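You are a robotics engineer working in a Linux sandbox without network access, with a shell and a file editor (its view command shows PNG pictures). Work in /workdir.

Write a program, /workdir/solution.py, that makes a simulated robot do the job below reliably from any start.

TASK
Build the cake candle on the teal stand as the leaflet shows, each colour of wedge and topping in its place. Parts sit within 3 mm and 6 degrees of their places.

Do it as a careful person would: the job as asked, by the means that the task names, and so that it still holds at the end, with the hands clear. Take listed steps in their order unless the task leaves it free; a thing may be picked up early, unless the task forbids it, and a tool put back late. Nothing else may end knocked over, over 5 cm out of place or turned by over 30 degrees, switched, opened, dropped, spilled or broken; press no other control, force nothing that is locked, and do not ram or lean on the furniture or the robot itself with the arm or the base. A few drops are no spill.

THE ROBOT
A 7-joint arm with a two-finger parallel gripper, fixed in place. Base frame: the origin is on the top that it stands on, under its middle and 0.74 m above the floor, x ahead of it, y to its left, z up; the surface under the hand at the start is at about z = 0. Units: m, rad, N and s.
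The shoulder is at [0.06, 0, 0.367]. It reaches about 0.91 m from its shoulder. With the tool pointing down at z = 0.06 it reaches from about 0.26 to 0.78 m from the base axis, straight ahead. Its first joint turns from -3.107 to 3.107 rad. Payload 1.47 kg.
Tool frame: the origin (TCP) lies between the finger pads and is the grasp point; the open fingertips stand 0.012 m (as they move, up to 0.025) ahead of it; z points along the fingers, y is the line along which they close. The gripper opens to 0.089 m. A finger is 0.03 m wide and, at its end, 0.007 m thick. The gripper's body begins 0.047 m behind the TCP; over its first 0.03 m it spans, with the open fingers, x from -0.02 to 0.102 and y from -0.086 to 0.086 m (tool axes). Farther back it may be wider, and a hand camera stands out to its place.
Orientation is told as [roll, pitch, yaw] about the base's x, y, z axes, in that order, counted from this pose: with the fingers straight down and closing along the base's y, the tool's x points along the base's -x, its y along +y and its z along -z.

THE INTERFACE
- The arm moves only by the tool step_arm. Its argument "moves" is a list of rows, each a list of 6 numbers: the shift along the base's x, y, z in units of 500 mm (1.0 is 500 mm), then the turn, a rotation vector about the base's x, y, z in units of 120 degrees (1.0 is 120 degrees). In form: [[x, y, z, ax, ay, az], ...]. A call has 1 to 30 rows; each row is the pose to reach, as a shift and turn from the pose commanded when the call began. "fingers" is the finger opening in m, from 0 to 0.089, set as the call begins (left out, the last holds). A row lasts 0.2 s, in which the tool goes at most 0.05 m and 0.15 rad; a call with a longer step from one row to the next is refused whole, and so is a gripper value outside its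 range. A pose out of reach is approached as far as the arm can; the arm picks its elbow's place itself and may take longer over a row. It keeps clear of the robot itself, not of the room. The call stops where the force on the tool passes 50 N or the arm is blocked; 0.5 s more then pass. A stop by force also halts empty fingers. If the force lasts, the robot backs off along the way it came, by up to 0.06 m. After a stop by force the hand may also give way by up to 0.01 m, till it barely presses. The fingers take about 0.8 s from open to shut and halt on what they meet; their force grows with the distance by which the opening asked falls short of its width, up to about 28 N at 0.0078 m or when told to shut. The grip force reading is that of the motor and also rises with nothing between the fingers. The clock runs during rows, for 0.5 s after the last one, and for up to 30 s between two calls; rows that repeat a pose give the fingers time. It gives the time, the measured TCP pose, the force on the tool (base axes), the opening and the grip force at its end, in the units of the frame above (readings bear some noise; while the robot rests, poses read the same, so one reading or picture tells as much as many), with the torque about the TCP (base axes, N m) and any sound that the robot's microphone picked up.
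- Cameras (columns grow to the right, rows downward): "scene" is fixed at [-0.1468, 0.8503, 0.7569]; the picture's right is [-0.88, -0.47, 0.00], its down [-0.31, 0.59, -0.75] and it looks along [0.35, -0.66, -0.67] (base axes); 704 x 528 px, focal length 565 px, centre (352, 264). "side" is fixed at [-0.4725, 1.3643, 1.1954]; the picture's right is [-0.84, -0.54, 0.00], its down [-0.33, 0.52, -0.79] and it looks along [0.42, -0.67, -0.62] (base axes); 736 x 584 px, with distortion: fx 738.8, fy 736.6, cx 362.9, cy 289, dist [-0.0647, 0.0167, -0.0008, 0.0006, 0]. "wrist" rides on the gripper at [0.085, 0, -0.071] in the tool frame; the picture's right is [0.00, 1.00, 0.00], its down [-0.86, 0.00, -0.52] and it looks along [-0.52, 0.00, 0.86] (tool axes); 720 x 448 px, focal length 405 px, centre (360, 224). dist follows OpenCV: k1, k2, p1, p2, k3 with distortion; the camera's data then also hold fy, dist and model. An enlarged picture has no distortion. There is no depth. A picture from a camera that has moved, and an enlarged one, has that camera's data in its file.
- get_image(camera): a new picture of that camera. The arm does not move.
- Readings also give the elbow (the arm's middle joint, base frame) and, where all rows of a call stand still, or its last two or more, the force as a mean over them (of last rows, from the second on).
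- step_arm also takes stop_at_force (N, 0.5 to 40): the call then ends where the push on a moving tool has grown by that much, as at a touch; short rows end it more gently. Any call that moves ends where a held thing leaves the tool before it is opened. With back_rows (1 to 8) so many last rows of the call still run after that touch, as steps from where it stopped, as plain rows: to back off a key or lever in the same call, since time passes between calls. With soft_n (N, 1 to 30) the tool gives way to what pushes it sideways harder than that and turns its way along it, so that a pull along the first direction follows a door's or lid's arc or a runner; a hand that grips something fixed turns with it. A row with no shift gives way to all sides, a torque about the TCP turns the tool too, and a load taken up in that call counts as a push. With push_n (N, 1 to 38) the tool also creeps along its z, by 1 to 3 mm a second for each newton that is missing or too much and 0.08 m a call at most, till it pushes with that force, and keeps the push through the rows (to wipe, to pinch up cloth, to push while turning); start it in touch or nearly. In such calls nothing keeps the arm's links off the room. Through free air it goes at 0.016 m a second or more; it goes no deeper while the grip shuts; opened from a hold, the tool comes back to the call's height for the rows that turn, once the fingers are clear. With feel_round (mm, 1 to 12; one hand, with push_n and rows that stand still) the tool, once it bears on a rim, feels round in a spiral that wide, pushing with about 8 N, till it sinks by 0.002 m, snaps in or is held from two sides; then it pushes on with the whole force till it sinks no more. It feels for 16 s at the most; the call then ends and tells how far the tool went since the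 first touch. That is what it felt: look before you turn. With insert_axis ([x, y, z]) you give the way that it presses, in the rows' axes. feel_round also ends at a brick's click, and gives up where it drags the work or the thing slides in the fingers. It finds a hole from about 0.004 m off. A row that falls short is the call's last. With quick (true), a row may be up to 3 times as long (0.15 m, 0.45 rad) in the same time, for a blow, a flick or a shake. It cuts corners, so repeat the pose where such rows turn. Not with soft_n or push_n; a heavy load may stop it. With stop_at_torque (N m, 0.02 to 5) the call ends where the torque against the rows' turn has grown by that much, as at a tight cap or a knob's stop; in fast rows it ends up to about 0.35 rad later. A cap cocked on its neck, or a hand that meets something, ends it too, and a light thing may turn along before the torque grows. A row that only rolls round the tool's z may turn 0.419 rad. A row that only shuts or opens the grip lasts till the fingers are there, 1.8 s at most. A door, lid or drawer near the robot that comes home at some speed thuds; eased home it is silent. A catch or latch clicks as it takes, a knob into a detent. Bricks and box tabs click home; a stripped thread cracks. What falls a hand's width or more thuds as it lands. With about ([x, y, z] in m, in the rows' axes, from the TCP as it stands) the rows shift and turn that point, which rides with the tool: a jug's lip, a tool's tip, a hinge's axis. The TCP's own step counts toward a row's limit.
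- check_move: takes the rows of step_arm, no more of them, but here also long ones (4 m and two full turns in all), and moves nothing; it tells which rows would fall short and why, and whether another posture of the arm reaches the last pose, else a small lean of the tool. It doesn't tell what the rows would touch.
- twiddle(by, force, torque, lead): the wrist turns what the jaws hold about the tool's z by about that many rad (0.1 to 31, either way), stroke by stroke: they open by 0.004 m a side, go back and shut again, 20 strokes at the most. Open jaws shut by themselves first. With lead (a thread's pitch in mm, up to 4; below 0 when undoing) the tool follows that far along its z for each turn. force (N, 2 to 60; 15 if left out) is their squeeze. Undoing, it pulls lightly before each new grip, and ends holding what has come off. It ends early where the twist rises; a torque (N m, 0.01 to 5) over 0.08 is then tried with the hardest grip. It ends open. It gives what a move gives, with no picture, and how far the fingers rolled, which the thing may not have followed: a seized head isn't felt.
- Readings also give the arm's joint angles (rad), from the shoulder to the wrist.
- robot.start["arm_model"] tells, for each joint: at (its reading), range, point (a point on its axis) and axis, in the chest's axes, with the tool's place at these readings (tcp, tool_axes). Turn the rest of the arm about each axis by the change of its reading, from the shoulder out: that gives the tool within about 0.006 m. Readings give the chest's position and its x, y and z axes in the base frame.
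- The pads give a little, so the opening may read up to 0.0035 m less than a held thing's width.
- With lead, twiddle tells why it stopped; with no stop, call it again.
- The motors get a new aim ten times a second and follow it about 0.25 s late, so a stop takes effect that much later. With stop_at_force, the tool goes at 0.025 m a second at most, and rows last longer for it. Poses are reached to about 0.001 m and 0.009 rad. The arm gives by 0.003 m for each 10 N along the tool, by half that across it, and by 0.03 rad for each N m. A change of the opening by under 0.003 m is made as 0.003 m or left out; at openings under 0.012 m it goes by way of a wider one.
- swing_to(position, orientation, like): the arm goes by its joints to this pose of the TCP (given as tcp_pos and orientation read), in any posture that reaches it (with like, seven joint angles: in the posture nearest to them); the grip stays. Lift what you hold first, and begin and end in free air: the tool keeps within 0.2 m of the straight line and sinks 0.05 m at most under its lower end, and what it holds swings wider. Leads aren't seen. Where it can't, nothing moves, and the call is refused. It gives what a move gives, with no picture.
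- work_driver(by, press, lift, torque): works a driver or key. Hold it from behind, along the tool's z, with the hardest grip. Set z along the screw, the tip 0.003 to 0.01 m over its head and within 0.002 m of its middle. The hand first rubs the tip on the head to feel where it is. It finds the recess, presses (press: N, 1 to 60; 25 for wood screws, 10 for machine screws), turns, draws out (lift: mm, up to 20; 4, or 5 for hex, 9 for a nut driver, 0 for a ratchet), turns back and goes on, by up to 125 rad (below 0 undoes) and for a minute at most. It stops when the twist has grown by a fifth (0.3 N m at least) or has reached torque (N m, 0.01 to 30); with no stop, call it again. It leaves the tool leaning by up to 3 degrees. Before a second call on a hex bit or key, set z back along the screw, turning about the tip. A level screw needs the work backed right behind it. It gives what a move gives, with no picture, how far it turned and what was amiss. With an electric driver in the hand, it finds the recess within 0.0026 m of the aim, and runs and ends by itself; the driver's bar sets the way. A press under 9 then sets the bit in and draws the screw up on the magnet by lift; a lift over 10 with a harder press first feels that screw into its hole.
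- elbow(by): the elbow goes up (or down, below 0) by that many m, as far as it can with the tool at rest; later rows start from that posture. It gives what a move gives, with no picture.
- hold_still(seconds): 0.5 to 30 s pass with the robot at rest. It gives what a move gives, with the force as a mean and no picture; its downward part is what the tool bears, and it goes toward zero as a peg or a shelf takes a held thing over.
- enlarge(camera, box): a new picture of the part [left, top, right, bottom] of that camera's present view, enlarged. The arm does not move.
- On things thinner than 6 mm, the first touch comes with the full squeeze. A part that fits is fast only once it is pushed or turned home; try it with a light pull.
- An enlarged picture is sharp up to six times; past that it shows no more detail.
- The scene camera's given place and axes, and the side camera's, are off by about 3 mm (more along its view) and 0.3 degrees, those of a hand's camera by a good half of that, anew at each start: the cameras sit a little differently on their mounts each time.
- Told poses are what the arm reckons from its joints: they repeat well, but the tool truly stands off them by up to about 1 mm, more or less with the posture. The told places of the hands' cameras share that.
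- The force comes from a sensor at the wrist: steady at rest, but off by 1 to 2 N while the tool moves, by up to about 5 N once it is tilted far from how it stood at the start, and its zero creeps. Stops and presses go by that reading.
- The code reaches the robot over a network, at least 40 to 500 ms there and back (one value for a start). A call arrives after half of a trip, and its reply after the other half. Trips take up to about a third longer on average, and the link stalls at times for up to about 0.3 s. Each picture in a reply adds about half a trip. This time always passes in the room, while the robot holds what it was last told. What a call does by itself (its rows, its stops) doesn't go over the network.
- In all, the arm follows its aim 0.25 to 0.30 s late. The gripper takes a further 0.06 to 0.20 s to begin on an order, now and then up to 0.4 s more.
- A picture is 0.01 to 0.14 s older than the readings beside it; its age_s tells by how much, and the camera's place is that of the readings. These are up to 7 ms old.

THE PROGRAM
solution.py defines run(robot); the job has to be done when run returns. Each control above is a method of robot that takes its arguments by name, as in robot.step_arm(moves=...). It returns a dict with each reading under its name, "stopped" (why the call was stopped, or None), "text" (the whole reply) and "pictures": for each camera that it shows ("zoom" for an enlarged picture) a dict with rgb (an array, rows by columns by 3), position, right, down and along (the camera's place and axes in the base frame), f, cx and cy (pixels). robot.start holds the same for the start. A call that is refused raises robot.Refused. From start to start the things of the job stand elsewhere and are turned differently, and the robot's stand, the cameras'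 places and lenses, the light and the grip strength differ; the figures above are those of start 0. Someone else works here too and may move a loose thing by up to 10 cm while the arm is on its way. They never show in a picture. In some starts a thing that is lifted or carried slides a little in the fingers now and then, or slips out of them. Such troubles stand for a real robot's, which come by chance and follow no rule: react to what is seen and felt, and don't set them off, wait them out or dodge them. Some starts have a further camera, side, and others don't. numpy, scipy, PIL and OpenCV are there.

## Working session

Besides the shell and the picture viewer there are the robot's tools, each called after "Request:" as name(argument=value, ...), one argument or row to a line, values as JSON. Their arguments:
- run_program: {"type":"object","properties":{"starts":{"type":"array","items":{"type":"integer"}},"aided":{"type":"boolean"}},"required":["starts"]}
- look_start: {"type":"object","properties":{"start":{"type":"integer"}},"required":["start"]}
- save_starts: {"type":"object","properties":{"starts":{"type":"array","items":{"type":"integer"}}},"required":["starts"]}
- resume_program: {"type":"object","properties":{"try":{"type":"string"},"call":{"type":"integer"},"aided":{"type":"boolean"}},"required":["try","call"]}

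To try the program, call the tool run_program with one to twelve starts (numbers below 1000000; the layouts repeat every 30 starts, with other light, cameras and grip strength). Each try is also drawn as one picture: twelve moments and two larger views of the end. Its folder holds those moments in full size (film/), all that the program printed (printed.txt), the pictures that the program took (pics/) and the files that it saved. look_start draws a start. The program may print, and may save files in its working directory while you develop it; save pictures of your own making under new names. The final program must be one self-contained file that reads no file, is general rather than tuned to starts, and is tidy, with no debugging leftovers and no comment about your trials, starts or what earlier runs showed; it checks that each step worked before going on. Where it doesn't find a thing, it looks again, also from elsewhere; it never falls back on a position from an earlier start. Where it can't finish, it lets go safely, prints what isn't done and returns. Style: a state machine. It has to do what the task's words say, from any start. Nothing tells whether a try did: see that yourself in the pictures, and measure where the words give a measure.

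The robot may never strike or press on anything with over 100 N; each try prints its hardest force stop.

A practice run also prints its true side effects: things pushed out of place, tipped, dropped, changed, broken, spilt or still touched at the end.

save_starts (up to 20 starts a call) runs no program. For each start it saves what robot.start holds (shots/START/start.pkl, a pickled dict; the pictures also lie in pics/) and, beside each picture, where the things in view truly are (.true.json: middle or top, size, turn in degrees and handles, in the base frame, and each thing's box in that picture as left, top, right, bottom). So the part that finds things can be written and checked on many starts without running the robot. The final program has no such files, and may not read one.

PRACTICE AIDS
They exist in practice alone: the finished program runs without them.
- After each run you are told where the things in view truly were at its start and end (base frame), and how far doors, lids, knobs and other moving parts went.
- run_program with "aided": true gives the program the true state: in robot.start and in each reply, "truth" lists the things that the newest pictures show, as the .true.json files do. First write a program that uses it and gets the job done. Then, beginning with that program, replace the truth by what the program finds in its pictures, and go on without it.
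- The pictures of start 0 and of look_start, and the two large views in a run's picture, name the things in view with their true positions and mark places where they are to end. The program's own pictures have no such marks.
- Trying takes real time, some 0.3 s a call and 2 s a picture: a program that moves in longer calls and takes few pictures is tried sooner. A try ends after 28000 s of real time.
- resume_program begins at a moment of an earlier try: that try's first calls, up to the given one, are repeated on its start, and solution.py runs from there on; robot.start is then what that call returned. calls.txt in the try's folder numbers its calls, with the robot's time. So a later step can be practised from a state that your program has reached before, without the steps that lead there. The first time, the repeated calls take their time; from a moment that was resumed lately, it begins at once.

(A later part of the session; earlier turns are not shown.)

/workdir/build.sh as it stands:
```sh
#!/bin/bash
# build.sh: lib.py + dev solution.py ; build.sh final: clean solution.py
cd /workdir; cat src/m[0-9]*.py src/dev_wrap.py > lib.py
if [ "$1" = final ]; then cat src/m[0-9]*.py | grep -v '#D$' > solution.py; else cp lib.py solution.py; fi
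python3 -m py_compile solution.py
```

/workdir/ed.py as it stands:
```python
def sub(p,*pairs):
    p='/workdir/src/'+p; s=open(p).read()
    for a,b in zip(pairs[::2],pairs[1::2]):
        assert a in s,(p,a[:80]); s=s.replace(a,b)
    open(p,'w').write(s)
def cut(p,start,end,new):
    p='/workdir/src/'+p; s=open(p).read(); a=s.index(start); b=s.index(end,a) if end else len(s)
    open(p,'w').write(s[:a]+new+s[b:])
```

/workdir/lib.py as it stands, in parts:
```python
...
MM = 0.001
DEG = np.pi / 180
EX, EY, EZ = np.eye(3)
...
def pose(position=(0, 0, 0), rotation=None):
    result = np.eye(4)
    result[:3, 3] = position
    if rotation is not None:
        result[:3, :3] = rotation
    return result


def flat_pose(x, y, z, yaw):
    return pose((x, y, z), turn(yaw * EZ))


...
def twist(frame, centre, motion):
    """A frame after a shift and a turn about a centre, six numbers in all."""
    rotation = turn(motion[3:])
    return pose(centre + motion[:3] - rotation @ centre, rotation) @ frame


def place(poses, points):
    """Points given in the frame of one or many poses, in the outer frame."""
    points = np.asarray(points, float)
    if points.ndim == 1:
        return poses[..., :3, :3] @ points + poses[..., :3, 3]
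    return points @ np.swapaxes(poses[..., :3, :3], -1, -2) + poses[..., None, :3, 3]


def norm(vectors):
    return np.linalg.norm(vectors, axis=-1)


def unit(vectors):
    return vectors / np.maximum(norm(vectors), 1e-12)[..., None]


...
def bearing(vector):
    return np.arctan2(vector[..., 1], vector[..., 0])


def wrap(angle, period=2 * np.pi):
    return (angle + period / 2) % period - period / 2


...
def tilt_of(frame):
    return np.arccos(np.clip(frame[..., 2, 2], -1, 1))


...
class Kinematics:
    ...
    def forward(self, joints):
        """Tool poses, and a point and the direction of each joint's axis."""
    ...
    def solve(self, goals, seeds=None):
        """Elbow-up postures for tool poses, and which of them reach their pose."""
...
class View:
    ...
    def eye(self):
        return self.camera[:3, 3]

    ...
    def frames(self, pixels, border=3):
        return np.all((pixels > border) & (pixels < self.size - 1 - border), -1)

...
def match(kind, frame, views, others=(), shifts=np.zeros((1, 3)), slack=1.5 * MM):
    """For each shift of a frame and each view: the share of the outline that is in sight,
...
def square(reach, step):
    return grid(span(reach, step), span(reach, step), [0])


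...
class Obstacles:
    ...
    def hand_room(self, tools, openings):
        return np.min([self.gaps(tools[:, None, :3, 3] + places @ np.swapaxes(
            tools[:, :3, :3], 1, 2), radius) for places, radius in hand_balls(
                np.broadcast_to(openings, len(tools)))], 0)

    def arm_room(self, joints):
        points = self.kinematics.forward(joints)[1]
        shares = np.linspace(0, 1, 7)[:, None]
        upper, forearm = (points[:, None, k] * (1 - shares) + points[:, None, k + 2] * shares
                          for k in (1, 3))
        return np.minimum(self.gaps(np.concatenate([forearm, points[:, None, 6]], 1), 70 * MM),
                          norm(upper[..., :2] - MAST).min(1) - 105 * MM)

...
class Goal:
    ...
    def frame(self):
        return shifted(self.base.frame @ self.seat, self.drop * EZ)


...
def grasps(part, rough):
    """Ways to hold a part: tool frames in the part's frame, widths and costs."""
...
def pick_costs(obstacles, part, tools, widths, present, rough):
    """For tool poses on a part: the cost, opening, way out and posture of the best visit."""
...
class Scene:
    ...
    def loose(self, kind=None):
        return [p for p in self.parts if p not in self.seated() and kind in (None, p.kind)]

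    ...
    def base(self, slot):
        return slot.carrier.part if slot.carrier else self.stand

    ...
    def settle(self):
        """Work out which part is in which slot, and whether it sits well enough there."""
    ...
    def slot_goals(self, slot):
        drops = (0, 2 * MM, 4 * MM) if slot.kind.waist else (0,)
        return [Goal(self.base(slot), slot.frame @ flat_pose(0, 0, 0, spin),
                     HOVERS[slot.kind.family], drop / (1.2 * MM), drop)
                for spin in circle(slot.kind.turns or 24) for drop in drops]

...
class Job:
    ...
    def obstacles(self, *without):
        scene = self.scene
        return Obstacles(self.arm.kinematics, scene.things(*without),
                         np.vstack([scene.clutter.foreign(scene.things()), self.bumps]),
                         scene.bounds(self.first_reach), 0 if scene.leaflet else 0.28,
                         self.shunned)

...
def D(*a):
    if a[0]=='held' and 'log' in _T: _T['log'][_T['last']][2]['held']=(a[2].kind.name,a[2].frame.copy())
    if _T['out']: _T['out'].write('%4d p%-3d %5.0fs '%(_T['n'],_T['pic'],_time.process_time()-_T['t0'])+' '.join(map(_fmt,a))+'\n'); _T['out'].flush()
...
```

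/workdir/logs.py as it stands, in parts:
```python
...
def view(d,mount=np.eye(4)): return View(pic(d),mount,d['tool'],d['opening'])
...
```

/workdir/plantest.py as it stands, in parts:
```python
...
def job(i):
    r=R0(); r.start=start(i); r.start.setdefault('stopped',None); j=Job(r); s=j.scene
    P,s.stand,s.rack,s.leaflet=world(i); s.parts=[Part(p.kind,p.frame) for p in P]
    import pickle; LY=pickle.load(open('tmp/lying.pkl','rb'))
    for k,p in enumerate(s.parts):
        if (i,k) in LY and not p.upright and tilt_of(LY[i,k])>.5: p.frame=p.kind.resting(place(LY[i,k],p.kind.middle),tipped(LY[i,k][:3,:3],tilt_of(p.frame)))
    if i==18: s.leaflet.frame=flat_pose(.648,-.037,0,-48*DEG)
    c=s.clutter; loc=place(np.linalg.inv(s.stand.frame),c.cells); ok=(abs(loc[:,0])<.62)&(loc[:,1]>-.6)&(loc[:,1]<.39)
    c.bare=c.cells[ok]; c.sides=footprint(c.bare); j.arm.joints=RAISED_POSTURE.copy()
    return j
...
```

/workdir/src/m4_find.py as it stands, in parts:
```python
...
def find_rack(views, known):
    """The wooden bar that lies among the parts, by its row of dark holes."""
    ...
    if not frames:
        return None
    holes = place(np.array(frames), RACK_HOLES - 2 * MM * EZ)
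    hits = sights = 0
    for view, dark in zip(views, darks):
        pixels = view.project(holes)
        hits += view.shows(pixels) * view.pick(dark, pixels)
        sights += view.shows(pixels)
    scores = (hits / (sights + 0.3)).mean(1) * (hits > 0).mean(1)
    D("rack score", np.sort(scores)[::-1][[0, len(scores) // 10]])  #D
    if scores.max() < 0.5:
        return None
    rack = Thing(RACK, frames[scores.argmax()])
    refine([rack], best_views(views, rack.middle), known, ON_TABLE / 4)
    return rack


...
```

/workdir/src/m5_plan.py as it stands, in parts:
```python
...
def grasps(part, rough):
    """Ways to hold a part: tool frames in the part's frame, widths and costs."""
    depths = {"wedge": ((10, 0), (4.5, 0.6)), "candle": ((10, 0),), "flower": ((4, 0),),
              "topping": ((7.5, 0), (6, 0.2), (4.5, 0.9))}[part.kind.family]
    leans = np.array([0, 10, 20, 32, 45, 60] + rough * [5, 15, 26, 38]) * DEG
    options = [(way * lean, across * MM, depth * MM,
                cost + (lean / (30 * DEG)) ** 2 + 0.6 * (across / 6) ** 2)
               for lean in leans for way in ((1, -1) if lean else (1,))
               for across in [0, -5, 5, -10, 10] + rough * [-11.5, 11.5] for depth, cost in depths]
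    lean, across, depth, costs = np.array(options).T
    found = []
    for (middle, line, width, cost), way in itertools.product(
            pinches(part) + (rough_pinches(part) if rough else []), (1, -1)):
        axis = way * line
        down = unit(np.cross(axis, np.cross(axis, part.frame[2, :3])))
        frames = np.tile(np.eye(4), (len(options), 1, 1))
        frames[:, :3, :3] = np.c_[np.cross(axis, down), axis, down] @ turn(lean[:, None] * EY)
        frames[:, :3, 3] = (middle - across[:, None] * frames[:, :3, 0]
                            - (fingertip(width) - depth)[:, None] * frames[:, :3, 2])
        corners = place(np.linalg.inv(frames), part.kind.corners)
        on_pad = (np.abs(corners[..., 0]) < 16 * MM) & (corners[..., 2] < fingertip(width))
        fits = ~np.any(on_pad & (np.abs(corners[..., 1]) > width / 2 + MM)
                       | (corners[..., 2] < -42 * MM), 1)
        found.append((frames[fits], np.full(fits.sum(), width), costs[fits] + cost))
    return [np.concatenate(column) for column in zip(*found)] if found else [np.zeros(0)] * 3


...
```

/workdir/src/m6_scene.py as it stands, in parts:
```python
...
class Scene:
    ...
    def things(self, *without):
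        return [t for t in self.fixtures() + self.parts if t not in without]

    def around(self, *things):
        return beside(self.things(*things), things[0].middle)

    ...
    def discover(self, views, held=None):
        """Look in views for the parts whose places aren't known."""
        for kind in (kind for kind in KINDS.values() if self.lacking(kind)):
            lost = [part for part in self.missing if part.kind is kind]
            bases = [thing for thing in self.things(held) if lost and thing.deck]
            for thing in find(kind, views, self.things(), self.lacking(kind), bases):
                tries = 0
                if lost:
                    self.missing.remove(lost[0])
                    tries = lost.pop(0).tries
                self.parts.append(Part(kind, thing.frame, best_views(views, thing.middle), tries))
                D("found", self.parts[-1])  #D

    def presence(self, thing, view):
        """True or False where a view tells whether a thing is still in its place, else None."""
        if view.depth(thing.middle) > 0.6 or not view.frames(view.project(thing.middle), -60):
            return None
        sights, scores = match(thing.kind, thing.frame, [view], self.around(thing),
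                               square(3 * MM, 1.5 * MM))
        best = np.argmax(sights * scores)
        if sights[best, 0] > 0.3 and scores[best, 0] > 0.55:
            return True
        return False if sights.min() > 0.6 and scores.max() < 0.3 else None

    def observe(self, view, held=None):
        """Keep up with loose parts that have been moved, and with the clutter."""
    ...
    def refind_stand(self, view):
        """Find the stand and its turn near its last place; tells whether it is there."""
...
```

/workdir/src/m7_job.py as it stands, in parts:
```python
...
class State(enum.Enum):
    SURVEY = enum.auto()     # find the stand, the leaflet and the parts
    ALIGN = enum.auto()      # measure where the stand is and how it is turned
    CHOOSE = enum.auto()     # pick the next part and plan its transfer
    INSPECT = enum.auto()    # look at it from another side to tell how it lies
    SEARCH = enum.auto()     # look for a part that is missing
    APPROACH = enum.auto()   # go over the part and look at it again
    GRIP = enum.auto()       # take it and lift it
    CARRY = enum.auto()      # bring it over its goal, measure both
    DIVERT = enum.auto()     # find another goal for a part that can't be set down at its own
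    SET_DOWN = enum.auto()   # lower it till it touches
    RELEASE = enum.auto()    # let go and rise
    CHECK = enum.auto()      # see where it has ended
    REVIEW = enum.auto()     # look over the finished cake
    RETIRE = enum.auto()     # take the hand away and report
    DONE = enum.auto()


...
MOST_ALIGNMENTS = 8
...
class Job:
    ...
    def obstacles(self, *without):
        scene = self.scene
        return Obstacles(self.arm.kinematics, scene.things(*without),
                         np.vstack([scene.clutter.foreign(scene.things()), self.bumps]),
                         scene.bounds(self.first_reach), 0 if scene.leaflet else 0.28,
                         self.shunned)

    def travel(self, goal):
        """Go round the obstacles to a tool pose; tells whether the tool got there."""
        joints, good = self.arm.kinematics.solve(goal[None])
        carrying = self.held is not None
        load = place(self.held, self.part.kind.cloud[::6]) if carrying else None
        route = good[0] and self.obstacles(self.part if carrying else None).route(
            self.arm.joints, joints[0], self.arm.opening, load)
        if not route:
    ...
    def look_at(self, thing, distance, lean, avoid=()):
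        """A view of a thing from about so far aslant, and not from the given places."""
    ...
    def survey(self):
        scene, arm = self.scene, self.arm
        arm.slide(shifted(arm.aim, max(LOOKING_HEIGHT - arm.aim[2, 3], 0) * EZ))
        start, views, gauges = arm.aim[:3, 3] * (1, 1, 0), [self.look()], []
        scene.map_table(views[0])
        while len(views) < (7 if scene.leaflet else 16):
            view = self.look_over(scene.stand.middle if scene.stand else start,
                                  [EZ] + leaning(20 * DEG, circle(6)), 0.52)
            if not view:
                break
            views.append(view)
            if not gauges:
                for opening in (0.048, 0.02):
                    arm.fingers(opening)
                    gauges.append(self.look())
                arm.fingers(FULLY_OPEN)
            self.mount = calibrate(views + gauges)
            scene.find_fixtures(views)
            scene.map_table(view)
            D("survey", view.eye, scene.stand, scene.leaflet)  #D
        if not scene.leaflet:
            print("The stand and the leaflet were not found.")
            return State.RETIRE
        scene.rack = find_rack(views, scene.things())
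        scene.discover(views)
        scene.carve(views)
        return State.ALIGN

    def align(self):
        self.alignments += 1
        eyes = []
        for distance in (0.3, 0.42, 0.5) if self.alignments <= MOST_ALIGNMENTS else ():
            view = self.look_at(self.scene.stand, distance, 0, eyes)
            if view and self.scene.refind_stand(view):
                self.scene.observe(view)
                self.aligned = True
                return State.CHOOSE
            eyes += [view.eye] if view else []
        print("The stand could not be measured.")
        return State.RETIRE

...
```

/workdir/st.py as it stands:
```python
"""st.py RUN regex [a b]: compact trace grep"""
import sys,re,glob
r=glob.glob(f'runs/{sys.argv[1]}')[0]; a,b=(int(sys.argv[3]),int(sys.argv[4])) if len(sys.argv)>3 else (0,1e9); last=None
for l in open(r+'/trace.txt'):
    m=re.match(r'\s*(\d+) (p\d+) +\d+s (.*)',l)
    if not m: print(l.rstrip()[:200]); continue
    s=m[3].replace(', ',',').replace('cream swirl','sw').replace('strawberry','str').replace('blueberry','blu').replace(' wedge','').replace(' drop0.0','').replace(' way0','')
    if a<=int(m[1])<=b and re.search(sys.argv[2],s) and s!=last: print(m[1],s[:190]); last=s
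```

```bash
cd /workdir && cat > t18.py <<'E'
from plantest import *
from lib import _fmt
j=job(18); s=j.scene
p=max(s.parts,key=lambda p:norm(p.middle)); j.part=p
ob=j.obstacles(p); frames,widths,costs=grasps(p,True); tools=p.frame@frames
J,good=ob.kinematics.solve(tools)
room=ob.hand_room(tools,widths); seen={}
K=ob.kinematics; print(np.round(K.points,3),K.limits)
wr=K.forward(J[:1]); L=norm(wr[1][0,5]-wr[0][0,:3,3]); print('L',L,'reach',norm(K.points[3]-K.points[1]),norm(K.points[5]-K.points[3]))
d=norm(place(tools,(0,0,-L))-K.shoulder)
for k in np.argsort(-room):
    key=(round(180-tilt_of(tools[k])/DEG),round(wrap(bearing(tools[k][:3,1]),np.pi)/DEG)%180)
    if d[k]<.70 and key not in seen:
        seen[key]=1; print(key,np.round(tools[k][:3,0],1),'room %.1f d %.3f'%(room[k]*1e3,d[k]),good[k],np.round(J[k],2))
E
python3 t18.py | head -60
```

```text
[[ 0.06   0.     0.367]
 [ 0.06   0.     0.367]
 [ 0.008  0.076  0.645]
 [ 0.04   0.038  0.662]
 [ 0.247 -0.214  0.532]
 [ 0.247 -0.214  0.532]
 [ 0.295 -0.274  0.434]] [[-3.05433  3.05433]
 [-2.02458  2.05949]
 [-3.05433  3.05433]
 [-0.05236  3.15905]
 [-3.05433  3.05433]
 [-1.65806  3.10669]
 [-3.05433  3.05433]]
L 0.25828262676816155 reach 0.2976550693159799 0.35109983910473785
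(38, 73) [-0.8  0.2 -0.6] room -3.5 d 0.696 False [-0.26  1.53 -0.01  0.65 -0.03  0.3  -3.07]
(60, 103) [0.5 0.1 0.9] room -3.7 d 0.667 True [-0.41  1.51  0.22  0.71  1.42  0.39 -1.95]
(38, 103) [0.8 0.2 0.6] room -3.9 d 0.695 True [-0.36  1.56  0.11  0.56  0.53  0.53 -1.01]
(45, 103) [0.7 0.2 0.7] room -4.4 d 0.683 True [-0.37  1.51  0.16  0.67  0.78  0.41 -1.29]
(38, 88) [-0.8  0.  -0.6] room -6.2 d 0.694 False [-0.3   1.55  0.08  0.57  0.26  0.39  2.64]
(60, 88) [ 0.5 -0.   0.9] room -7.4 d 0.643 True [-0.6   1.74  0.75  0.79 -0.51 -0.18 -0.48]
(45, 73) [ 0.7 -0.2  0.7] room -8.2 d 0.666 True [-0.26  1.52 -0.03  0.76 -0.06  0.08  0.12]
(45, 88) [-0.7  0.  -0.7] room -8.3 d 0.670 True [-0.32  1.48  0.15  0.75  0.48  0.18  2.37]
(32, 88) [ 0.8 -0.   0.5] room -8.8 d 0.697 True [-0.3   1.55  0.04  0.54  0.21  0.52 -0.43]
(32, 73) [ 0.8 -0.2  0.5] room -8.9 d 0.696 False [-0.26  1.62 -0.01  0.45 -0.03  0.53  0.06]
(60, 73) [ 0.5 -0.1  0.9] room -13.5 d 0.639 True [-0.23  1.62 -0.03  0.77  0.16 -0.29 -0.09]
(38, 58) [-0.7  0.4 -0.6] room -20.0 d 0.700 False [-0.23  1.7  -0.07  0.45 -0.3   0.53 -2.56]
(45, 58) [-0.6  0.4 -0.7] room -21.0 d 0.687 False [-0.23  1.64 -0.12  0.47 -0.47  0.33 -2.36]
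(60, 58) [ 0.4 -0.3  0.9] room -27.8 d 0.659 False [-0.13  1.64 -0.62  0.56 -0.94  0.06  1.71]
(60, 43) [-0.3  0.4 -0.9] room -37.2 d 0.694 False [-0.18  1.9  -0.17  0.45 -1.04  0.57 -1.64]
```

```bash
cd /workdir && cat > t18.py <<'E'
from plantest import *
from lib import _fmt
j=job(18); s=j.scene
p=max(s.parts,key=lambda p:norm(p.middle)); j.part=p
ob=j.obstacles(p); frames,widths,costs=grasps(p,True); tools0=p.frame@frames
keep=(tools0[:,0,2]>.4)&(widths<.053); tools0=tools0[keep]; widths=widths[keep]; costs=costs[keep]
for roll in (-20,-15,-10,0,10,15,20):
    tools=np.array([twist(t,p.frame[:3,3]+.03*EZ,np.r_[0,0,0,roll*DEG*unit(np.cross(t[:3,1]*np.sign(t[1,1]),EZ))]) for t in tools0])
    J,good=ob.kinematics.solve(tools); room=np.where(good,np.minimum(ob.hand_room(tools,widths+.007),ob.arm_room(J)),-1)
    print(roll,[(round(180-tilt_of(tools[k])/DEG),round(bearing(tools[k][:3,1])/DEG),round(room[k]*1e3,1),round(costs[k],1)) for k in np.argsort(-room)[[0,3,8,15]]])
j=job(24); s=j.scene
P=[p for p in s.parts]
for sl in s.slots:
    if sl.kind.name=='cream swirl' or sl.kind.name=='flower': continue
    q=[p for p in s.loose(sl.kind)][0]; q.frame=s.base(sl).frame@sl.frame; s.settle()
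p=[p for p in s.parts if p.kind.name=='cream swirl' and p.upright][0]; j.part=p; ob=j.obstacles(p); frames,widths,costs=grasps(p,False)
pk=pick_costs(ob,p,p.frame@frames,widths,j.arm.joints,False); print('picks',np.isfinite(pk[0]).sum(),len(frames))
for sl in s.slots:
    if sl.kind.name=='cream swirl':
        G=np.array([g.frame for g in s.slot_goals(sl)])[::3]; k=np.argmin(costs); T=G@frames[k]; print(np.round(G[0,:3,3],3))
        print(np.round(ob.hand_room(T,widths[k])*1e3,1),np.round(ob.hand_room(T,widths[k]+.009)*1e3,1),ob.kinematics.solve(T)[1]*1)
E
python3 t18.py | sed 's/np.float64//g'
```

```text
-20 [(62, -77, (-8.3), (6.8)), (62, -77, (-8.7), (8.6)), (42, -77, (-9.2), (5.7)), (42, 103, (-9.4), (6.2))]
-15 [(35, -77, (-7.6), (5.2)), (40, 103, (-8.1), (5.6)), (61, -77, (-9.2), (8.6)), (61, -77, (-9.5), (8.6))]
-10 [(33, -77, (-7.7), (3.6)), (46, 103, (-8.1), (4.5)), (46, -77, (-8.2), (6.9)), (46, -77, (-8.6), (4.1))]
0 [(60, -77, (-4.6), (8.1)), (38, -77, (-4.8), (6.2)), (45, 103, (-6.0), (5.1)), (45, 103, (-7.0), (4.7))]
10 [(61, -77, (3.7), (8.6)), (46, -92, (0.8), (5.8)), (46, -92, (-0.3), (5.1)), (46, 88, (-1.2), (4.5))]
15 [(47, -92, (6.4), (5.8)), (47, 88, (5.2), (5.2)), (47, -92, (-0.2), (3.3)), (47, -107, (-0.8), (6.3))]
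20 [(48, -107, (6.7), (6.9)), (48, -107, (5.6), (5.7)), (48, 73, (4.0), (5.7)), (48, -92, (1.8), (2.9))]
picks 0 3960
[0.413 0.06  0.061]
[-0.3 -0.3 -2.  -2.2 -0.3 -0.3 -0.3 -0.3 -0.3 -2.2 -2.  -0.3 -0.3 -0.3
 -2.  -2.2 -0.3 -0.3 -0.3 -0.3 -0.3 -2.2 -2.  -0.3] [-2.9 -3.  -2.   0.2  0.2  0.2  0.2  0.2  0.2  0.2 -2.  -3.  -2.9 -3.
 -2.   0.2  0.2  0.2  0.2  0.2  0.2  0.2 -2.  -3. ] [1 1 1 1 1 1 1 1 1 1 1 1 1 1 1 1 1 0 0 1 1 1 1 1]
[0.515 0.087 0.061]
[-0.3 -0.3 -2.  -2.2 -0.3 -0.3 -0.3 -0.3 -0.3 -2.2 -2.  -0.3 -0.3 -0.3
 -2.  -2.2 -0.3 -0.3 -0.3 -0.3 -0.3 -2.2 -2.  -0.3] [-2.9 -3.  -2.   0.2  0.2  0.2  0.2  0.2  0.2  0.2 -2.  -3.  -2.9 -3.
 -2.   0.2  0.2  0.2  0.2  0.2  0.2  0.2 -2.  -3. ] [1 1 1 1 1 0 0 1 1 1 1 1 1 1 1 1 1 1 1 1 1 1 1 1]
```

```bash
cd /workdir && grep -h survey runs/011_start84/trace.txt | tail -1 | cut -c1-250; python3 st.py 011_start84 'found' | head -16; ls shots/24/pics
```

```text
  22 p9      19s survey [0.81, 0.09, 0.49] <stand [461, 79, 18] t0 y1> <leaflet [689, -116, 132] t0 y-137 ERR [-1.4, -1.5, -0.5] t0 dy0.3>
22 found <pink [787,184,23] t0 y20 ERR [0.7,-2.2,-0.5] t0 dy-0.3>
22 found <pink [310,14,23] t0 y-36 ERR [-2.6,-2.0,-0.5] t0 dy-0.3>
22 found <brown [358,205,24] t0 y-56 ERR [1.3,-1.1,-0.5] t0 dy-1.1>
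22 found <brown [638,60,24] t0 y88 ERR [0.7,-2.2,-0.5] t0 dy1.4>
22 found <yellow [207,-149,24] t0 y-174 ERR [-2.1,0.5,-0.5] t0 dy0.2>
22 found <yellow [634,319,24] t0 y-139 ERR [0.9,-0.8,-0.5] t0 dy-0.7>
22 found <candle [596,224,45] t0 y0 ERR [0.7,-1.6,0.0] t0>
22 found <str [416,-93,18] t0 y0 ERR [-2.8,-3.1,-0.5] t0>
22 found <str [453,-52,13] t122 y133 ERR [-1.7,-0.3,1.0] t122>
22 found <blu [277,-51,14] t0 y0 ERR [-1.7,0.3,0.7] t0>
22 found <blu [440,-285,14] t0 y0 ERR [-3.4,-2.6,0.7] t0>
22 found <sw [510,-283,11] t128 y-23 ERR [0.3,-1.2,-6.1] t0>
22 found <flower [359,-59,7] t0 y-3 ERR [-2.1,-2.2,-0.5] t0 dy9.4>
86 found <blu [442,-296,14] t0 y0 ERR [-0.9,-13.7,0.7] t0>
86 found <sw [298,-253,12] t53 y110 ERR [-4.7,-13.2,0.0] t53>
235 found <blu [439,-286,14] t0 y-1 ERR [-3.9,-4.2,0.7] t0>
000_scene.json
000_scene.png
000_scene.true.json
000_side.json
000_side.png
000_side.true.json
000_wrist.json
000_wrist.png
000_wrist.true.json
```

View /workdir/shots/24/pics/000_scene.png

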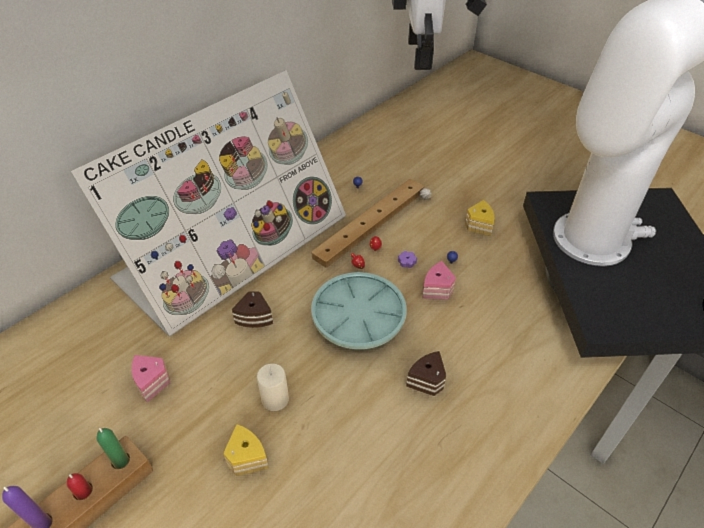

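```bash
cd /workdir && python3 - <<'E'
from ed import *
sub('m5_plan.py','''        found.append((frames[fits], np.full(fits.sum(), width), costs[fits] + cost))
''','''        for roll in (0, 15, -15) if rough and not part.kind.waist else (0,):
            rolled = twist(np.eye(4), middle, np.r_[0, 0, 0, roll * DEG * np.cross(axis, down)])
            found.append((rolled @ frames[fits], np.full(fits.sum(), width),
                          costs[fits] + cost + abs(roll) / 4))
''')
sub('m6_scene.py','''        sights, scores = match(thing.kind, thing.frame, [view], self.around(thing),
                               square(3 * MM, 1.5 * MM))
''','''        ray = view.eye - thing.middle
        doubt = 1.5 * MM + 0.008 * ray @ ray / max(ray[2], 0.05)
        sights, scores = match(thing.kind, thing.frame, [view], self.around(thing),
                               square(doubt, doubt / 3))
''')
s=open('plantest.py').read()
s=s.replace("    c=s.clutter; loc","""    LF={24:(689,-116,-137)}
    if i in LF: s.leaflet.frame=flat_pose(LF[i][0]*MM,LF[i][1]*MM,0,LF[i][2]*DEG)@pose((0,-.0965,0))
    c=s.clutter; loc""")
open('plantest.py','w').write(s)
E
./build.sh; (python3 plantest.py 18 > tmp/p1.txt 2>&1 &  python3 plantest.py 24 > tmp/p2.txt 2>&1; wait); cat tmp/p1.txt tmp/p2.txt
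```

```text
18 ALL yello t0: c10.5 pick40 place40 op16 way0 ->robot t0 d0 36s
   yello t0: c8.1 pick32 place31 op16 way0 ->stand t0 d0 1s
   blueb t82: c8.4 pick9 place9 op16 way63 ->robot t82 d0 26s
   blueb t82: c8.3 pick9 place72 op16 way0 ->yello t0 d0 4s
24 ALL yello t0: c8.3 pick45 place45 op16 way0 ->stand t0 d0 1s
   straw t122: c10.2 pick9 place63 op16 way0 ->rack t68 d0 2s
   straw t68: c5.4 pick0 place68 op16 way0 ->pink  t0 d0 2s
   cream t53: c2.2 pick0 place0 op15 way0 ->robot t53 d0 4s
   cream t53: c6.0 pick9 place42 op16 way0 ->brown t0 d0 2s
   blueb t0: c2.3 pick9 place9 op16 way0 ->yello t0 d0 4s
   cream t0: c5.2 pick20 place20 op16 way0 ->brown t0 d2 4s
```

```bash
cd /workdir && python3 - <<'E'
from ed import *
sub('m4_find.py','scores = (hits / (sights + 0.3)).mean(1)','scores = ((hits + 0.06) / (sights + 0.3)).mean(1)',
'''    D("rack score", np.sort(scores)[::-1][[0, len(scores) // 10]])  #D
''','')
sub('m6_scene.py','''        """Look in views for the parts whose places aren't known."""
''','''        """Look in views for the things whose places aren't known."""
        self.rack = self.rack or find_rack(views, self.things())
''')
sub('m7_job.py','''        scene.rack = find_rack(views, scene.things())
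''','',
'''        self.alignments += 1
        eyes = []
        for distance in (0.3, 0.42, 0.5) if self.alignments <= MOST_ALIGNMENTS else ():
            view = self.look_at(self.scene.stand, distance, 0, eyes)
            if view and self.scene.refind_stand(view):
                self.scene.observe(view)
''','''        scene = self.scene
        self.alignments += 1
        view = scene.rack and self.look_at(scene.rack, 0.36, 0)
        if view:
            scene.rack = find_rack([view], scene.things(scene.rack)) or scene.rack
            scene.observe(view)
            D("rack", scene.rack)  #D
        eyes = []
        for distance in (0.3, 0.42, 0.5) if self.alignments <= MOST_ALIGNMENTS else ():
            view = self.look_at(scene.stand, distance, 0, eyes)
            if view and scene.refind_stand(view):
                scene.observe(view)
''',
'# measure where the stand is and how it is turned','# measure the rack, and where the stand is and how it is turned')
E
./build.sh
```

```text
(no output)
```

Request:
run_program(
  starts=[91,95,100,106,108,114],
  aided=true,
)

```text
start 91: the program ran to its end; ended at 1091 s after 515 calls; force stops 0; side effects: none; picture: runs/013_start91/film.png
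truly, at the start (base frame, m): pink wax cake wedge middle [0.302, 0.598, 0.024], turned -178.0 degrees; wax strawberry middle [0.446, 0.445, 0.018], turned -89.0 degrees; brown wax cake wedge middle [0.336, 0.173, 0.024], turned -170.0 degrees; wax cream swirl middle [0.055, 0.289, 0.017], turned 147.0 degrees; yellow wax cake wedge middle [0.406, 0.569, 0.024], turned -47.0 degrees; wax blueberry middle [0.465, 0.203, 0.013], turned -155.0 degrees; pink wax cake wedge middle [0.191, 0.108, 0.024], turned -172.0 degrees; wax strawberry middle [0.355, 0.271, 0.012], turned -89.0 degrees; brown wax cake wedge middle [0.078, 0.535, 0.024], turned 151.0 degrees; wax cream swirl middle [0.466, 0.153, 0.011], turned -70.0 degrees; yellow wax cake wedge middle [0.104, 0.371, 0.024], turned -51.0 degrees; wax blueberry middle [0.464, 0.071, 0.013], turned 147.0 degrees; cream centre candle middle [0.196, 0.799, 0.045], turned -2.0 degrees; purple wax flower middle [0.242, 0.267, 0.007], turned 20.0 degrees; topping rack middle [0.41, 0.23, 0.009], turned -90.0 degrees; leaflet middle [0.577, 0.488, 0.133], turned -89.0 degrees
truly, at the end (base frame, m): pink wax cake wedge middle [0.224, 0.43, 0.054], turned 180.0 degrees; wax strawberry middle [0.321, 0.431, 0.079], turned -58.0 degrees; brown wax cake wedge middle [0.247, 0.39, 0.054], turned -120.0 degrees; wax cream swirl middle [0.244, 0.385, 0.078], turned 45.0 degrees; yellow wax cake wedge middle [0.294, 0.39, 0.054], turned -60.0 degrees; wax blueberry middle [0.296, 0.386, 0.074], turned 39.0 degrees; pink wax cake wedge middle [0.316, 0.431, 0.054], turned 0.0 degrees; wax strawberry middle [0.218, 0.43, 0.079], turned 36.0 degrees; brown wax cake wedge middle [0.293, 0.471, 0.054], turned 60.0 degrees;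 wax cream swirl middle [0.296, 0.476, 0.078], turned -87.0 degrees; yellow wax cake wedge middle [0.246, 0.47, 0.054], turned 120.0 degrees; wax blueberry middle [0.244, 0.475, 0.074], turned -109.0 degrees; cream centre candle middle [0.27, 0.43, 0.075], turned -108.0 degrees; purple wax flower middle [0.269, 0.431, 0.105], turned 90.0 degrees; teal cake stand middle [0.27, 0.43, 0.018], turned -90.0 degrees; topping rack middle [0.41, 0.23, 0.009], turned -90.0 degrees
The cake is built.

start 95: the program ran to its end; ended at 845 s after 439 calls; force stops 0; side effects: none; picture: runs/013_start95/film.png
truly, at the start (base frame, m): pink wax cake wedge middle [0.454, 0.355, 0.024], turned 50.0 degrees; wax strawberry middle [0.322, -0.267, 0.012], turned 59.0 degrees; brown wax cake wedge middle [0.186, 0.072, 0.024], turned -63.0 degrees; wax cream swirl middle [0.48, -0.107, 0.011], turned -72.0 degrees; yellow wax cake wedge middle [0.745, 0.17, 0.024], turned 43.0 degrees; wax blueberry middle [0.218, -0.209, 0.013], turned 124.0 degrees; pink wax cake wedge middle [0.192, -0.143, 0.024], turned 58.0 degrees; wax strawberry middle [0.393, -0.267, 0.018], turned 114.0 degrees; brown wax cake wedge middle [0.574, 0.188, 0.024], turned -121.0 degrees; wax cream swirl middle [0.299, -0.119, 0.017], turned 131.0 degrees; yellow wax cake wedge middle [0.34, -0.064, 0.024], turned -128.0 degrees; wax blueberry middle [0.521, 0.01, 0.013], turned -99.0 degrees; cream centre candle middle [0.594, 0.32, 0.045], turned -173.0 degrees; purple wax flower middle [0.606, 0.073, 0.007], turned 33.0 degrees; teal cake stand middle [0.424, 0.113, 0.018], turned -135.0 degrees
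truly, at the end (base frame, m): pink wax cake wedge middle [0.392, 0.148, 0.054], turned 135.0 degrees; wax strawberry middle [0.388, 0.151, 0.079], turned 34.0 degrees; brown wax cake wedge middle [0.469, 0.125, 0.054], turned 15.0 degrees; wax cream swirl middle [0.475, 0.126, 0.078], turned -24.0 degrees; yellow wax cake wedge middle [0.436, 0.158, 0.054], turned 75.0 degrees; wax blueberry middle [0.437, 0.163, 0.074], turned 153.0 degrees; pink wax cake wedge middle [0.458, 0.081, 0.054], turned -45.0 degrees; wax strawberry middle [0.462, 0.077, 0.079], turned 25.0 degrees; brown wax cake wedge middle [0.379, 0.102, 0.054], turned -165.0 degrees; wax cream swirl middle [0.373, 0.1, 0.078], turned -50.0 degrees; yellow wax cake wedge middle [0.412, 0.069, 0.054], turned -105.0 degrees; wax blueberry middle [0.41, 0.063, 0.074], turned 82.0 degrees; cream centre candle middle [0.425, 0.112, 0.075], turned 160.0 degrees; purple wax flower middle [0.424, 0.113, 0.105], turned 106.0 degrees; teal cake stand middle [0.424, 0.113, 0.018], turned -135.0 degrees; leaflet middle [0.642, -0.103, 0.133], turned -134.0 degrees
The cake is built.

start 100: the program ran to its end; ended at 698 s after 367 calls; force stops 0; side effects: none; picture: runs/013_start100/film.png
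truly, at the start (base frame, m): pink wax cake wedge middle [0.688, 0.369, 0.024], turned 35.0 degrees; wax strawberry middle [0.58, -0.002, 0.018], turned 87.0 degrees; brown wax cake wedge middle [0.347, -0.033, 0.024], turned -137.0 degrees; wax cream swirl middle [0.504, 0.23, 0.017], turned 132.0 degrees; yellow wax cake wedge middle [0.771, 0.093, 0.024], turned 144.0 degrees; wax blueberry middle [0.348, -0.119, 0.013], turned 170.0 degrees; pink wax cake wedge middle [0.327, 0.205, 0.024], turned -56.0 degrees; wax strawberry middle [0.4, -0.343, 0.018], turned 94.0 degrees; brown wax cake wedge middle [0.438, 0.292, 0.024], turned -28.0 degrees; wax cream swirl middle [0.281, -0.212, 0.017], turned 51.0 degrees; yellow wax cake wedge middle [0.243, -0.093, 0.024], turned 24.0 degrees; wax blueberry middle [0.363, -0.103, 0.009], turned 12.0 degrees; cream centre candle middle [0.569, 0.235, 0.045], turned 49.0 degrees; purple wax flower middle [0.234, -0.253, 0.007], turned 76.0 degrees; teal cake stand middle [0.46, 0.078, 0.018], turned -135.0 degrees
truly, at the end (base frame, m): pink wax cake wedge middle [0.427, 0.111, 0.054], turned 135.0 degrees; wax strawberry middle [0.423, 0.115, 0.079], turned -136.0 degrees; brown wax cake wedge middle [0.415, 0.065, 0.054], turned -165.0 degrees; wax cream swirl middle [0.409, 0.065, 0.078], turned 116.0 degrees; yellow wax cake wedge middle [0.447, 0.034, 0.054], turned -105.0 degrees; wax blueberry middle [0.473, 0.128, 0.074], turned 111.0 degrees; pink wax cake wedge middle [0.493, 0.045, 0.054], turned -45.0 degrees; wax strawberry middle [0.497, 0.042, 0.079], turned 139.0 degrees; brown wax cake wedge middle [0.504, 0.09, 0.054], turned 15.0 degrees; wax cream swirl middle [0.509, 0.092, 0.078], turned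 -4.0 degrees; yellow wax cake wedge middle [0.472, 0.123, 0.054], turned 75.0 degrees; wax blueberry middle [0.445, 0.027, 0.074], turned 96.0 degrees; cream centre candle middle [0.46, 0.077, 0.075], turned -101.0 degrees; purple wax flower middle [0.459, 0.078, 0.105], turned 104.0 degrees; teal cake stand middle [0.46, 0.078, 0.018], turned -135.0 degrees; topping rack middle [0.417, -0.163, 0.009], turned -135.0 degrees
The cake is built.

start 106: the program ran to its end; ended at 988 s after 461 calls; force stops 0; side effects: none; picture: runs/013_start106/film.png
truly, at the start (base frame, m): pink wax cake wedge middle [0.136, 0.548, 0.024], turned 21.0 degrees; wax strawberry middle [0.386, 0.439, 0.018], turned -128.0 degrees; brown wax cake wedge middle [0.317, 0.123, 0.024], turned -15.0 degrees; wax cream swirl middle [0.252, 0.078, 0.017], turned 75.0 degrees; yellow wax cake wedge middle [0.308, 0.548, 0.024], turned 79.0 degrees; wax blueberry middle [0.342, 0.091, 0.012], turned -103.0 degrees; pink wax cake wedge middle [0.104, 0.293, 0.024], turned -166.0 degrees; wax strawberry middle [0.465, 0.155, 0.012], turned 85.0 degrees; brown wax cake wedge middle [0.117, 0.424, 0.024], turned -27.0 degrees; wax cream swirl middle [0.501, 0.071, 0.017], turned 47.0 degrees; yellow wax cake wedge middle [0.309, 0.24, 0.024], turned -166.0 degrees; wax blueberry middle [0.366, -0.061, 0.013], turned 81.0 degrees; cream centre candle middle [0.24, 0.692, 0.045], turned -168.0 degrees; purple wax flower middle [0.224, -0.027, 0.007], turned 167.0 degrees; teal cake stand middle [0.27, 0.38, 0.018], turned -90.0 degrees; green dinner candle middle [0.33, 0.796, 0.067], turned -90.0 degrees
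truly, at the end (base frame, m): pink wax cake wedge middle [0.225, 0.38, 0.054], turned 180.0 degrees; wax strawberry middle [0.219, 0.381, 0.079], turned 141.0 degrees; brown wax cake wedge middle [0.293, 0.42, 0.054], turned 60.0 degrees; wax cream swirl middle [0.296, 0.425, 0.078], turned 61.0 degrees; yellow wax cake wedge middle [0.246, 0.421, 0.054], turned 120.0 degrees; wax blueberry middle [0.297, 0.335, 0.074], turned 13.0 degrees; pink wax cake wedge middle [0.317, 0.379, 0.054], turned 0.0 degrees; wax strawberry middle [0.322, 0.379, 0.079], turned -76.0 degrees; brown wax cake wedge middle [0.247, 0.341, 0.054], turned -120.0 degrees; wax cream swirl middle [0.244, 0.337, 0.078], turned 138.0 degrees; yellow wax cake wedge middle [0.294, 0.339, 0.054], turned -60.0 degrees; wax blueberry middle [0.243, 0.425, 0.074], turned 126.0 degrees; cream centre candle middle [0.27, 0.38, 0.075], turned -78.0 degrees; purple wax flower middle [0.27, 0.379, 0.105], turned 91.0 degrees; teal cake stand middle [0.27, 0.38, 0.018], turned -90.0 degrees; leaflet middle [0.576, 0.381, 0.133], turned -89.0 degrees
The cake is built.

start 108: the program ran to its end; ended at 379 s after 160 calls; force stops 0; side effects: none; picture: runs/013_start108/film.png
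truly, at the start (base frame, m): pink wax cake wedge middle [0.439, -0.333, 0.024], turned -61.0 degrees; wax strawberry middle [0.656, -0.397, 0.018], turned -9.0 degrees; brown wax cake wedge middle [0.354, -0.09, 0.024], turned -76.0 degrees; wax cream swirl middle [0.43, 0.064, 0.017], turned -12.0 degrees; yellow wax cake wedge middle [0.323, -0.337, 0.024], turned 36.0 degrees; wax blueberry middle [0.57, -0.177, 0.009], turned -51.0 degrees; pink wax cake wedge middle [0.697, -0.3, 0.024], turned -144.0 degrees; wax strawberry middle [0.616, -0.344, 0.018], turned -143.0 degrees; brown wax cake wedge middle [0.257, 0.048, 0.024], turned 116.0 degrees; wax cream swirl middle [0.526, -0.319, 0.017], turned -138.0 degrees; yellow wax cake wedge middle [0.87, -0.22, 0.024], turned 88.0 degrees; wax blueberry middle [0.566, -0.27, 0.013], turned -3.0 degrees; cream centre candle middle [0.332, 0.149, 0.045], turned -139.0 degrees; purple wax flower middle [0.375, -0.243, 0.007], turned -163.0 degrees; green dinner candle middle [0.236, 0.16, 0.067], turned -45.0 degrees; red dinner candle middle [0.196, 0.199, 0.047], turned -45.0 degrees
truly, at the end (base frame, m): pink wax cake wedge middle [0.522, -0.143, 0.054], turned 45.0 degrees; wax strawberry middle [0.656, -0.397, 0.018], turned -9.0 degrees; brown wax cake wedge middle [0.477, -0.132, 0.054], turned 105.0 degrees; wax cream swirl middle [0.43, 0.064, 0.017], turned -12.0 degrees; yellow wax cake wedge middle [0.533, -0.188, 0.054], turned -15.0 degrees; wax blueberry middle [0.57, -0.177, 0.009], turned -51.0 degrees; pink wax cake wedge middle [0.455, -0.209, 0.054], turned -135.0 degrees; wax strawberry middle [0.616, -0.344, 0.018], turned -143.0 degrees; brown wax cake wedge middle [0.5, -0.222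, 0.054], turned -75.0 degrees; wax cream swirl middle [0.526, -0.319, 0.017], turned -138.0 degrees; yellow wax cake wedge middle [0.871, -0.211, 0.024], turned 88.0 degrees; wax blueberry middle [0.566, -0.27, 0.013], turned -3.0 degrees; cream centre candle middle [0.332, 0.149, 0.045], turned -139.0 degrees; purple wax flower middle [0.375, -0.243, 0.007], turned -163.0 degrees; teal cake stand middle [0.488, -0.177, 0.018], turned -45.0 degrees; leaflet middle [0.718, 0.025, 0.133], turned -48.0 degrees
The yellow wedge slipped out of the fingers.
Not done: a strawberry of step 5 is not in its place.
Not done: a cream swirl of step 5 is not in its place.
Not done: a blueberry of step 5 is not in its place.
Not done: a strawberry of step 5 is not in its place.
Not done: a cream swirl of step 5 is not in its place.
Not done: a yellow wedge of step 3 is not in its place.
Not done: a blueberry of step 5 is not in its place.
Not done: a candle of step 4 is not in its place.
Not done: a flower of step 6 is not in its place.

start 114: the program ran to its end; ended at 1060 s after 454 calls; force stops 0; side effects: none; picture: runs/013_start114/film.png
truly, at the start (base frame, m): pink wax cake wedge middle [0.786, 0.186, 0.024], turned 20.0 degrees; wax strawberry middle [0.419, -0.09, 0.018], turned -94.0 degrees; brown wax cake wedge middle [0.357, 0.206, 0.024], turned -55.0 degrees; wax cream swirl middle [0.303, -0.24, 0.012], turned 171.0 degrees; yellow wax cake wedge middle [0.633, 0.32, 0.024], turned -138.0 degrees; wax blueberry middle [0.279, -0.051, 0.013], turned 38.0 degrees; pink wax cake wedge middle [0.313, 0.016, 0.024], turned -36.0 degrees; wax strawberry middle [0.455, -0.052, 0.012], turned 167.0 degrees; brown wax cake wedge middle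 [0.637, 0.062, 0.024], turned 87.0 degrees; wax cream swirl middle [0.51, -0.282, 0.017], turned -149.0 degrees; yellow wax cake wedge middle [0.209, -0.15, 0.024], turned -174.0 degrees; wax blueberry middle [0.443, -0.282, 0.013], turned -32.0 degrees; cream centre candle middle [0.595, 0.226, 0.045], turned -81.0 degrees; purple wax flower middle [0.361, -0.057, 0.007], turned -72.0 degrees; topping rack middle [0.422, -0.167, 0.009], turned -135.0 degrees
truly, at the end (base frame, m): pink wax cake wedge middle [0.426, 0.112, 0.054], turned 135.0 degrees; wax strawberry middle [0.497, 0.041, 0.079], turned 101.0 degrees; brown wax cake wedge middle [0.414, 0.065, 0.054], turned -165.0 degrees; wax cream swirl middle [0.41, 0.063, 0.078], turned 125.0 degrees; yellow wax cake wedge middle [0.473, 0.123, 0.054], turned 75.0 degrees; wax blueberry middle [0.446, 0.027, 0.074], turned -67.0 degrees; pink wax cake wedge middle [0.492, 0.045, 0.054], turned -45.0 degrees; wax strawberry middle [0.423, 0.115, 0.079], turned 60.0 degrees; brown wax cake wedge middle [0.504, 0.091, 0.054], turned 15.0 degrees; wax cream swirl middle [0.509, 0.093, 0.078], turned 179.0 degrees; yellow wax cake wedge middle [0.448, 0.033, 0.054], turned -106.0 degrees; wax blueberry middle [0.474, 0.128, 0.074], turned 165.0 degrees; cream centre candle middle [0.46, 0.078, 0.075], turned -34.0 degrees; purple wax flower middle [0.46, 0.078, 0.105], turned 165.0 degrees; teal cake stand middle [0.46, 0.078, 0.018], turned -135.0 degrees; topping rack middle [0.422, -0.167, 0.009], turned -135.0 degrees
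The cake is built.
```

```bash
cd /workdir; python3 score.py 013; python3 st.py 013_start108 'plan|grip|SLIP|STOP|REFU|TOUCH|near|no route|found|gone' 75 170 | head -50; for s in 91 95 100 106 114; do echo == $s; python3 st.py 013_start$s 'SLIP|STOP|REFU|TOUCH|no route|gone|moved|divert|stirred|misfit False' | head -12; done
```

```text
013_start100 L10 OK (worst 2.2mm 1deg) | align1 inspe13 searc0 appro16 grip15 carry15 relea15 stop0 ref1  698s 134s
013_start106 L16 OK (worst 2.9mm 1deg) | align1 inspe15 searc0 appro19 grip18 carry24 relea17 stop0 ref1  986s 145s
013_start108 L18 BAD strawberry 218.8mm 0deg; swirl 112.1mm 0deg; blueberry 73.2mm 82deg; strawberry 231.8mm 0deg; swirl 204.2mm 0deg; yellow wax 93.3mm 180deg; blueberry 148.8mm 82deg; centre candle 362.6mm 0deg; flower 163.5mm 2deg (worst 1.3mm 0deg) | align1 inspe3 searc1 appro8 grip7 carry7 relea6 stop1 ref0  378s 574s
013_start114 L24 OK (worst 2.5mm 1deg) | align1 inspe21 searc0 appro19 grip18 carry19 relea18 stop0 ref1  1058s 176s
013_start91 L1 OK (worst 2.2mm 0deg) | align1 inspe29 searc8 appro27 grip17 carry19 relea17 stop0 ref1  1089s 184s
013_start95 L5 OK (worst 2.2mm 1deg) | align1 inspe16 searc0 appro19 grip19 carry19 relea18 stop0 ref2  844s 150s
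80 plan <pink [438,-333,24] t0 y-62 ERR [-1.3,0.2,-0.5] t0 dy-0.6> 6 <cost0.9 w48 op64 place0 goal [521,-143,30] t0> None
83 near True room 15.00
87 grip 47.50 48.00 [0.17,-0.32,-0.36]
101 plan <brown [353,-89,24] t0 y-75 ERR [-1.1,0.9,-0.5] t0 dy0.6> 8 <cost0.7 w48 op64 place0 goal [475,-132,30] t0> None
104 near True room 15.00
108 grip 47.50 48.00 [-0.12,-0.49,-0.26]
121 plan <brown [476,-132,55] t1 y105 ERR [0.4,0.4,0.6] t0 dy-0.1> 8 <cost1.2 w48 op64 place0 goal [475,-132,30] t0> None
124 near True room 3.98
128 grip 47.50 48.00 [0.09,-0.06,0.67]
138 plan <yellow [870,-220,24] t0 y88 ERR [0.1,-0.4,-0.5] t0 dy-0.3> 10 None <cost13.1 w48 op55 place47 goal [408,-384,0] t0>
143 near True room -0.65
143 plan <yellow [870,-219,24] t0 y87 ERR [-0.4,0.8,-0.5] t0 dy-0.5> 10 None <cost13.8 w48 op55 place47 goal [408,-384,0] t0>
146 near True room 0.49
150 grip 51.60 48.00 [0.04,-0.04,-0.54]
151 STOPPED step_arm stopped in row 4: the held thing left the tool; the commanded pose is now the measured one
151 SLIP <yellow [869,-219,24] t0 y88 ERR [-0.6,0.8,-0.5] t0 dy-0.5>
155 found <yellow [870,-211,24] t0 y87 ERR [-0.7,0.5,-0.5] t0 dy-0.7>
155 plan <yellow [870,-211,24] t0 y87 ERR [-0.7,0.5,-0.5] t0 dy-0.7> 10 None None
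== 91
59 misfit False [1.42,1.89] <brown [247,389,54] t2 y-121 ERR [-0.4,-0.1,-0.2] t0 dy-1.3>
148 misfit False [1.53,1.1] <brown [293,471,54] t1 y59 ERR [-0.8,0.0,-0.3] t0 dy0.2>
164 REFUSED swing_to it found no way there; nothing moved
== 95
45 misfit False [2.15,1.26] <pink [392,148,54] t1 y135 ERR [-0.4,-0.1,-0.2] t0 dy0.1>
66 misfit False [1.4,2.25] <brown [378,103,54] t2 y-164 ERR [-1.0,0.8,-0.1] t0 dy1.2>
97 divert [0.32,0.29,0.0]
160 misfit False [1.3,1.28] <yellow [436,159,54] t1 y76 ERR [-0.0,0.7,-0.0] t0 dy0.6>
200 REFUSED swing_to it found no way there; nothing moved
256 TOUCHED 3.23
== 100
17 REFUSED swing_to it found no way there; nothing moved
71 misfit False [1.33,2.5] <brown [413,66,54] t2 y-164 ERR [-1.6,0.7,-0.2] t0 dy1.1>
93 misfit False [1.83,1.39] <yellow [446,34,52] t1 y-105 ERR [-1.2,0.1,-1.5] t0 dy0.3>
== 106
106 misfit False [1.31,1.17] <yellow [294,341,53] t1 y-60 ERR [0.0,1.9,-0.7] t0 dy0.3>
215 TOUCHED 7.11
419 REFUSED swing_to it found no way there; nothing moved
== 114
46 misfit False [1.89,1.05] <pink [426,111,54] t1 y135 ERR [0.3,-0.6,-0.2] t0 dy0.4>
78 gone <sw [254,400,11] t128 y53 ERR [-49.4,640.4,-1.1] t53>
120 misfit False [1.62,1.73] <brown [505,90,54] t1 y14 ERR [-0.4,-0.8,-0.3] t0 dy-1.0>
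161 misfit False [1.52,0.0] <candle [458,77,75] t0 y-135 ERR [0.2,0.0,0.4] t0>
164 misfit False [1.27,0.0] <candle [458,77,76] t0 y-135 ERR [-0.0,-0.1,0.6] t0>
197 divert [0.48,0.29,0.02]
220 REFUSED swing_to it found no way there; nothing moved
249 gone <blu [443,-282,14] t0 y0 ERR [0.1,0.1,0.7] t0>
249 gone <sw [294,-251,12] t53 y90 ERR [-9.4,-11.2,0.0] t53>
269 gone <blu [448,-298,13] t127 y-108 ERR [4.5,-15.9,-0.2] t0>
```

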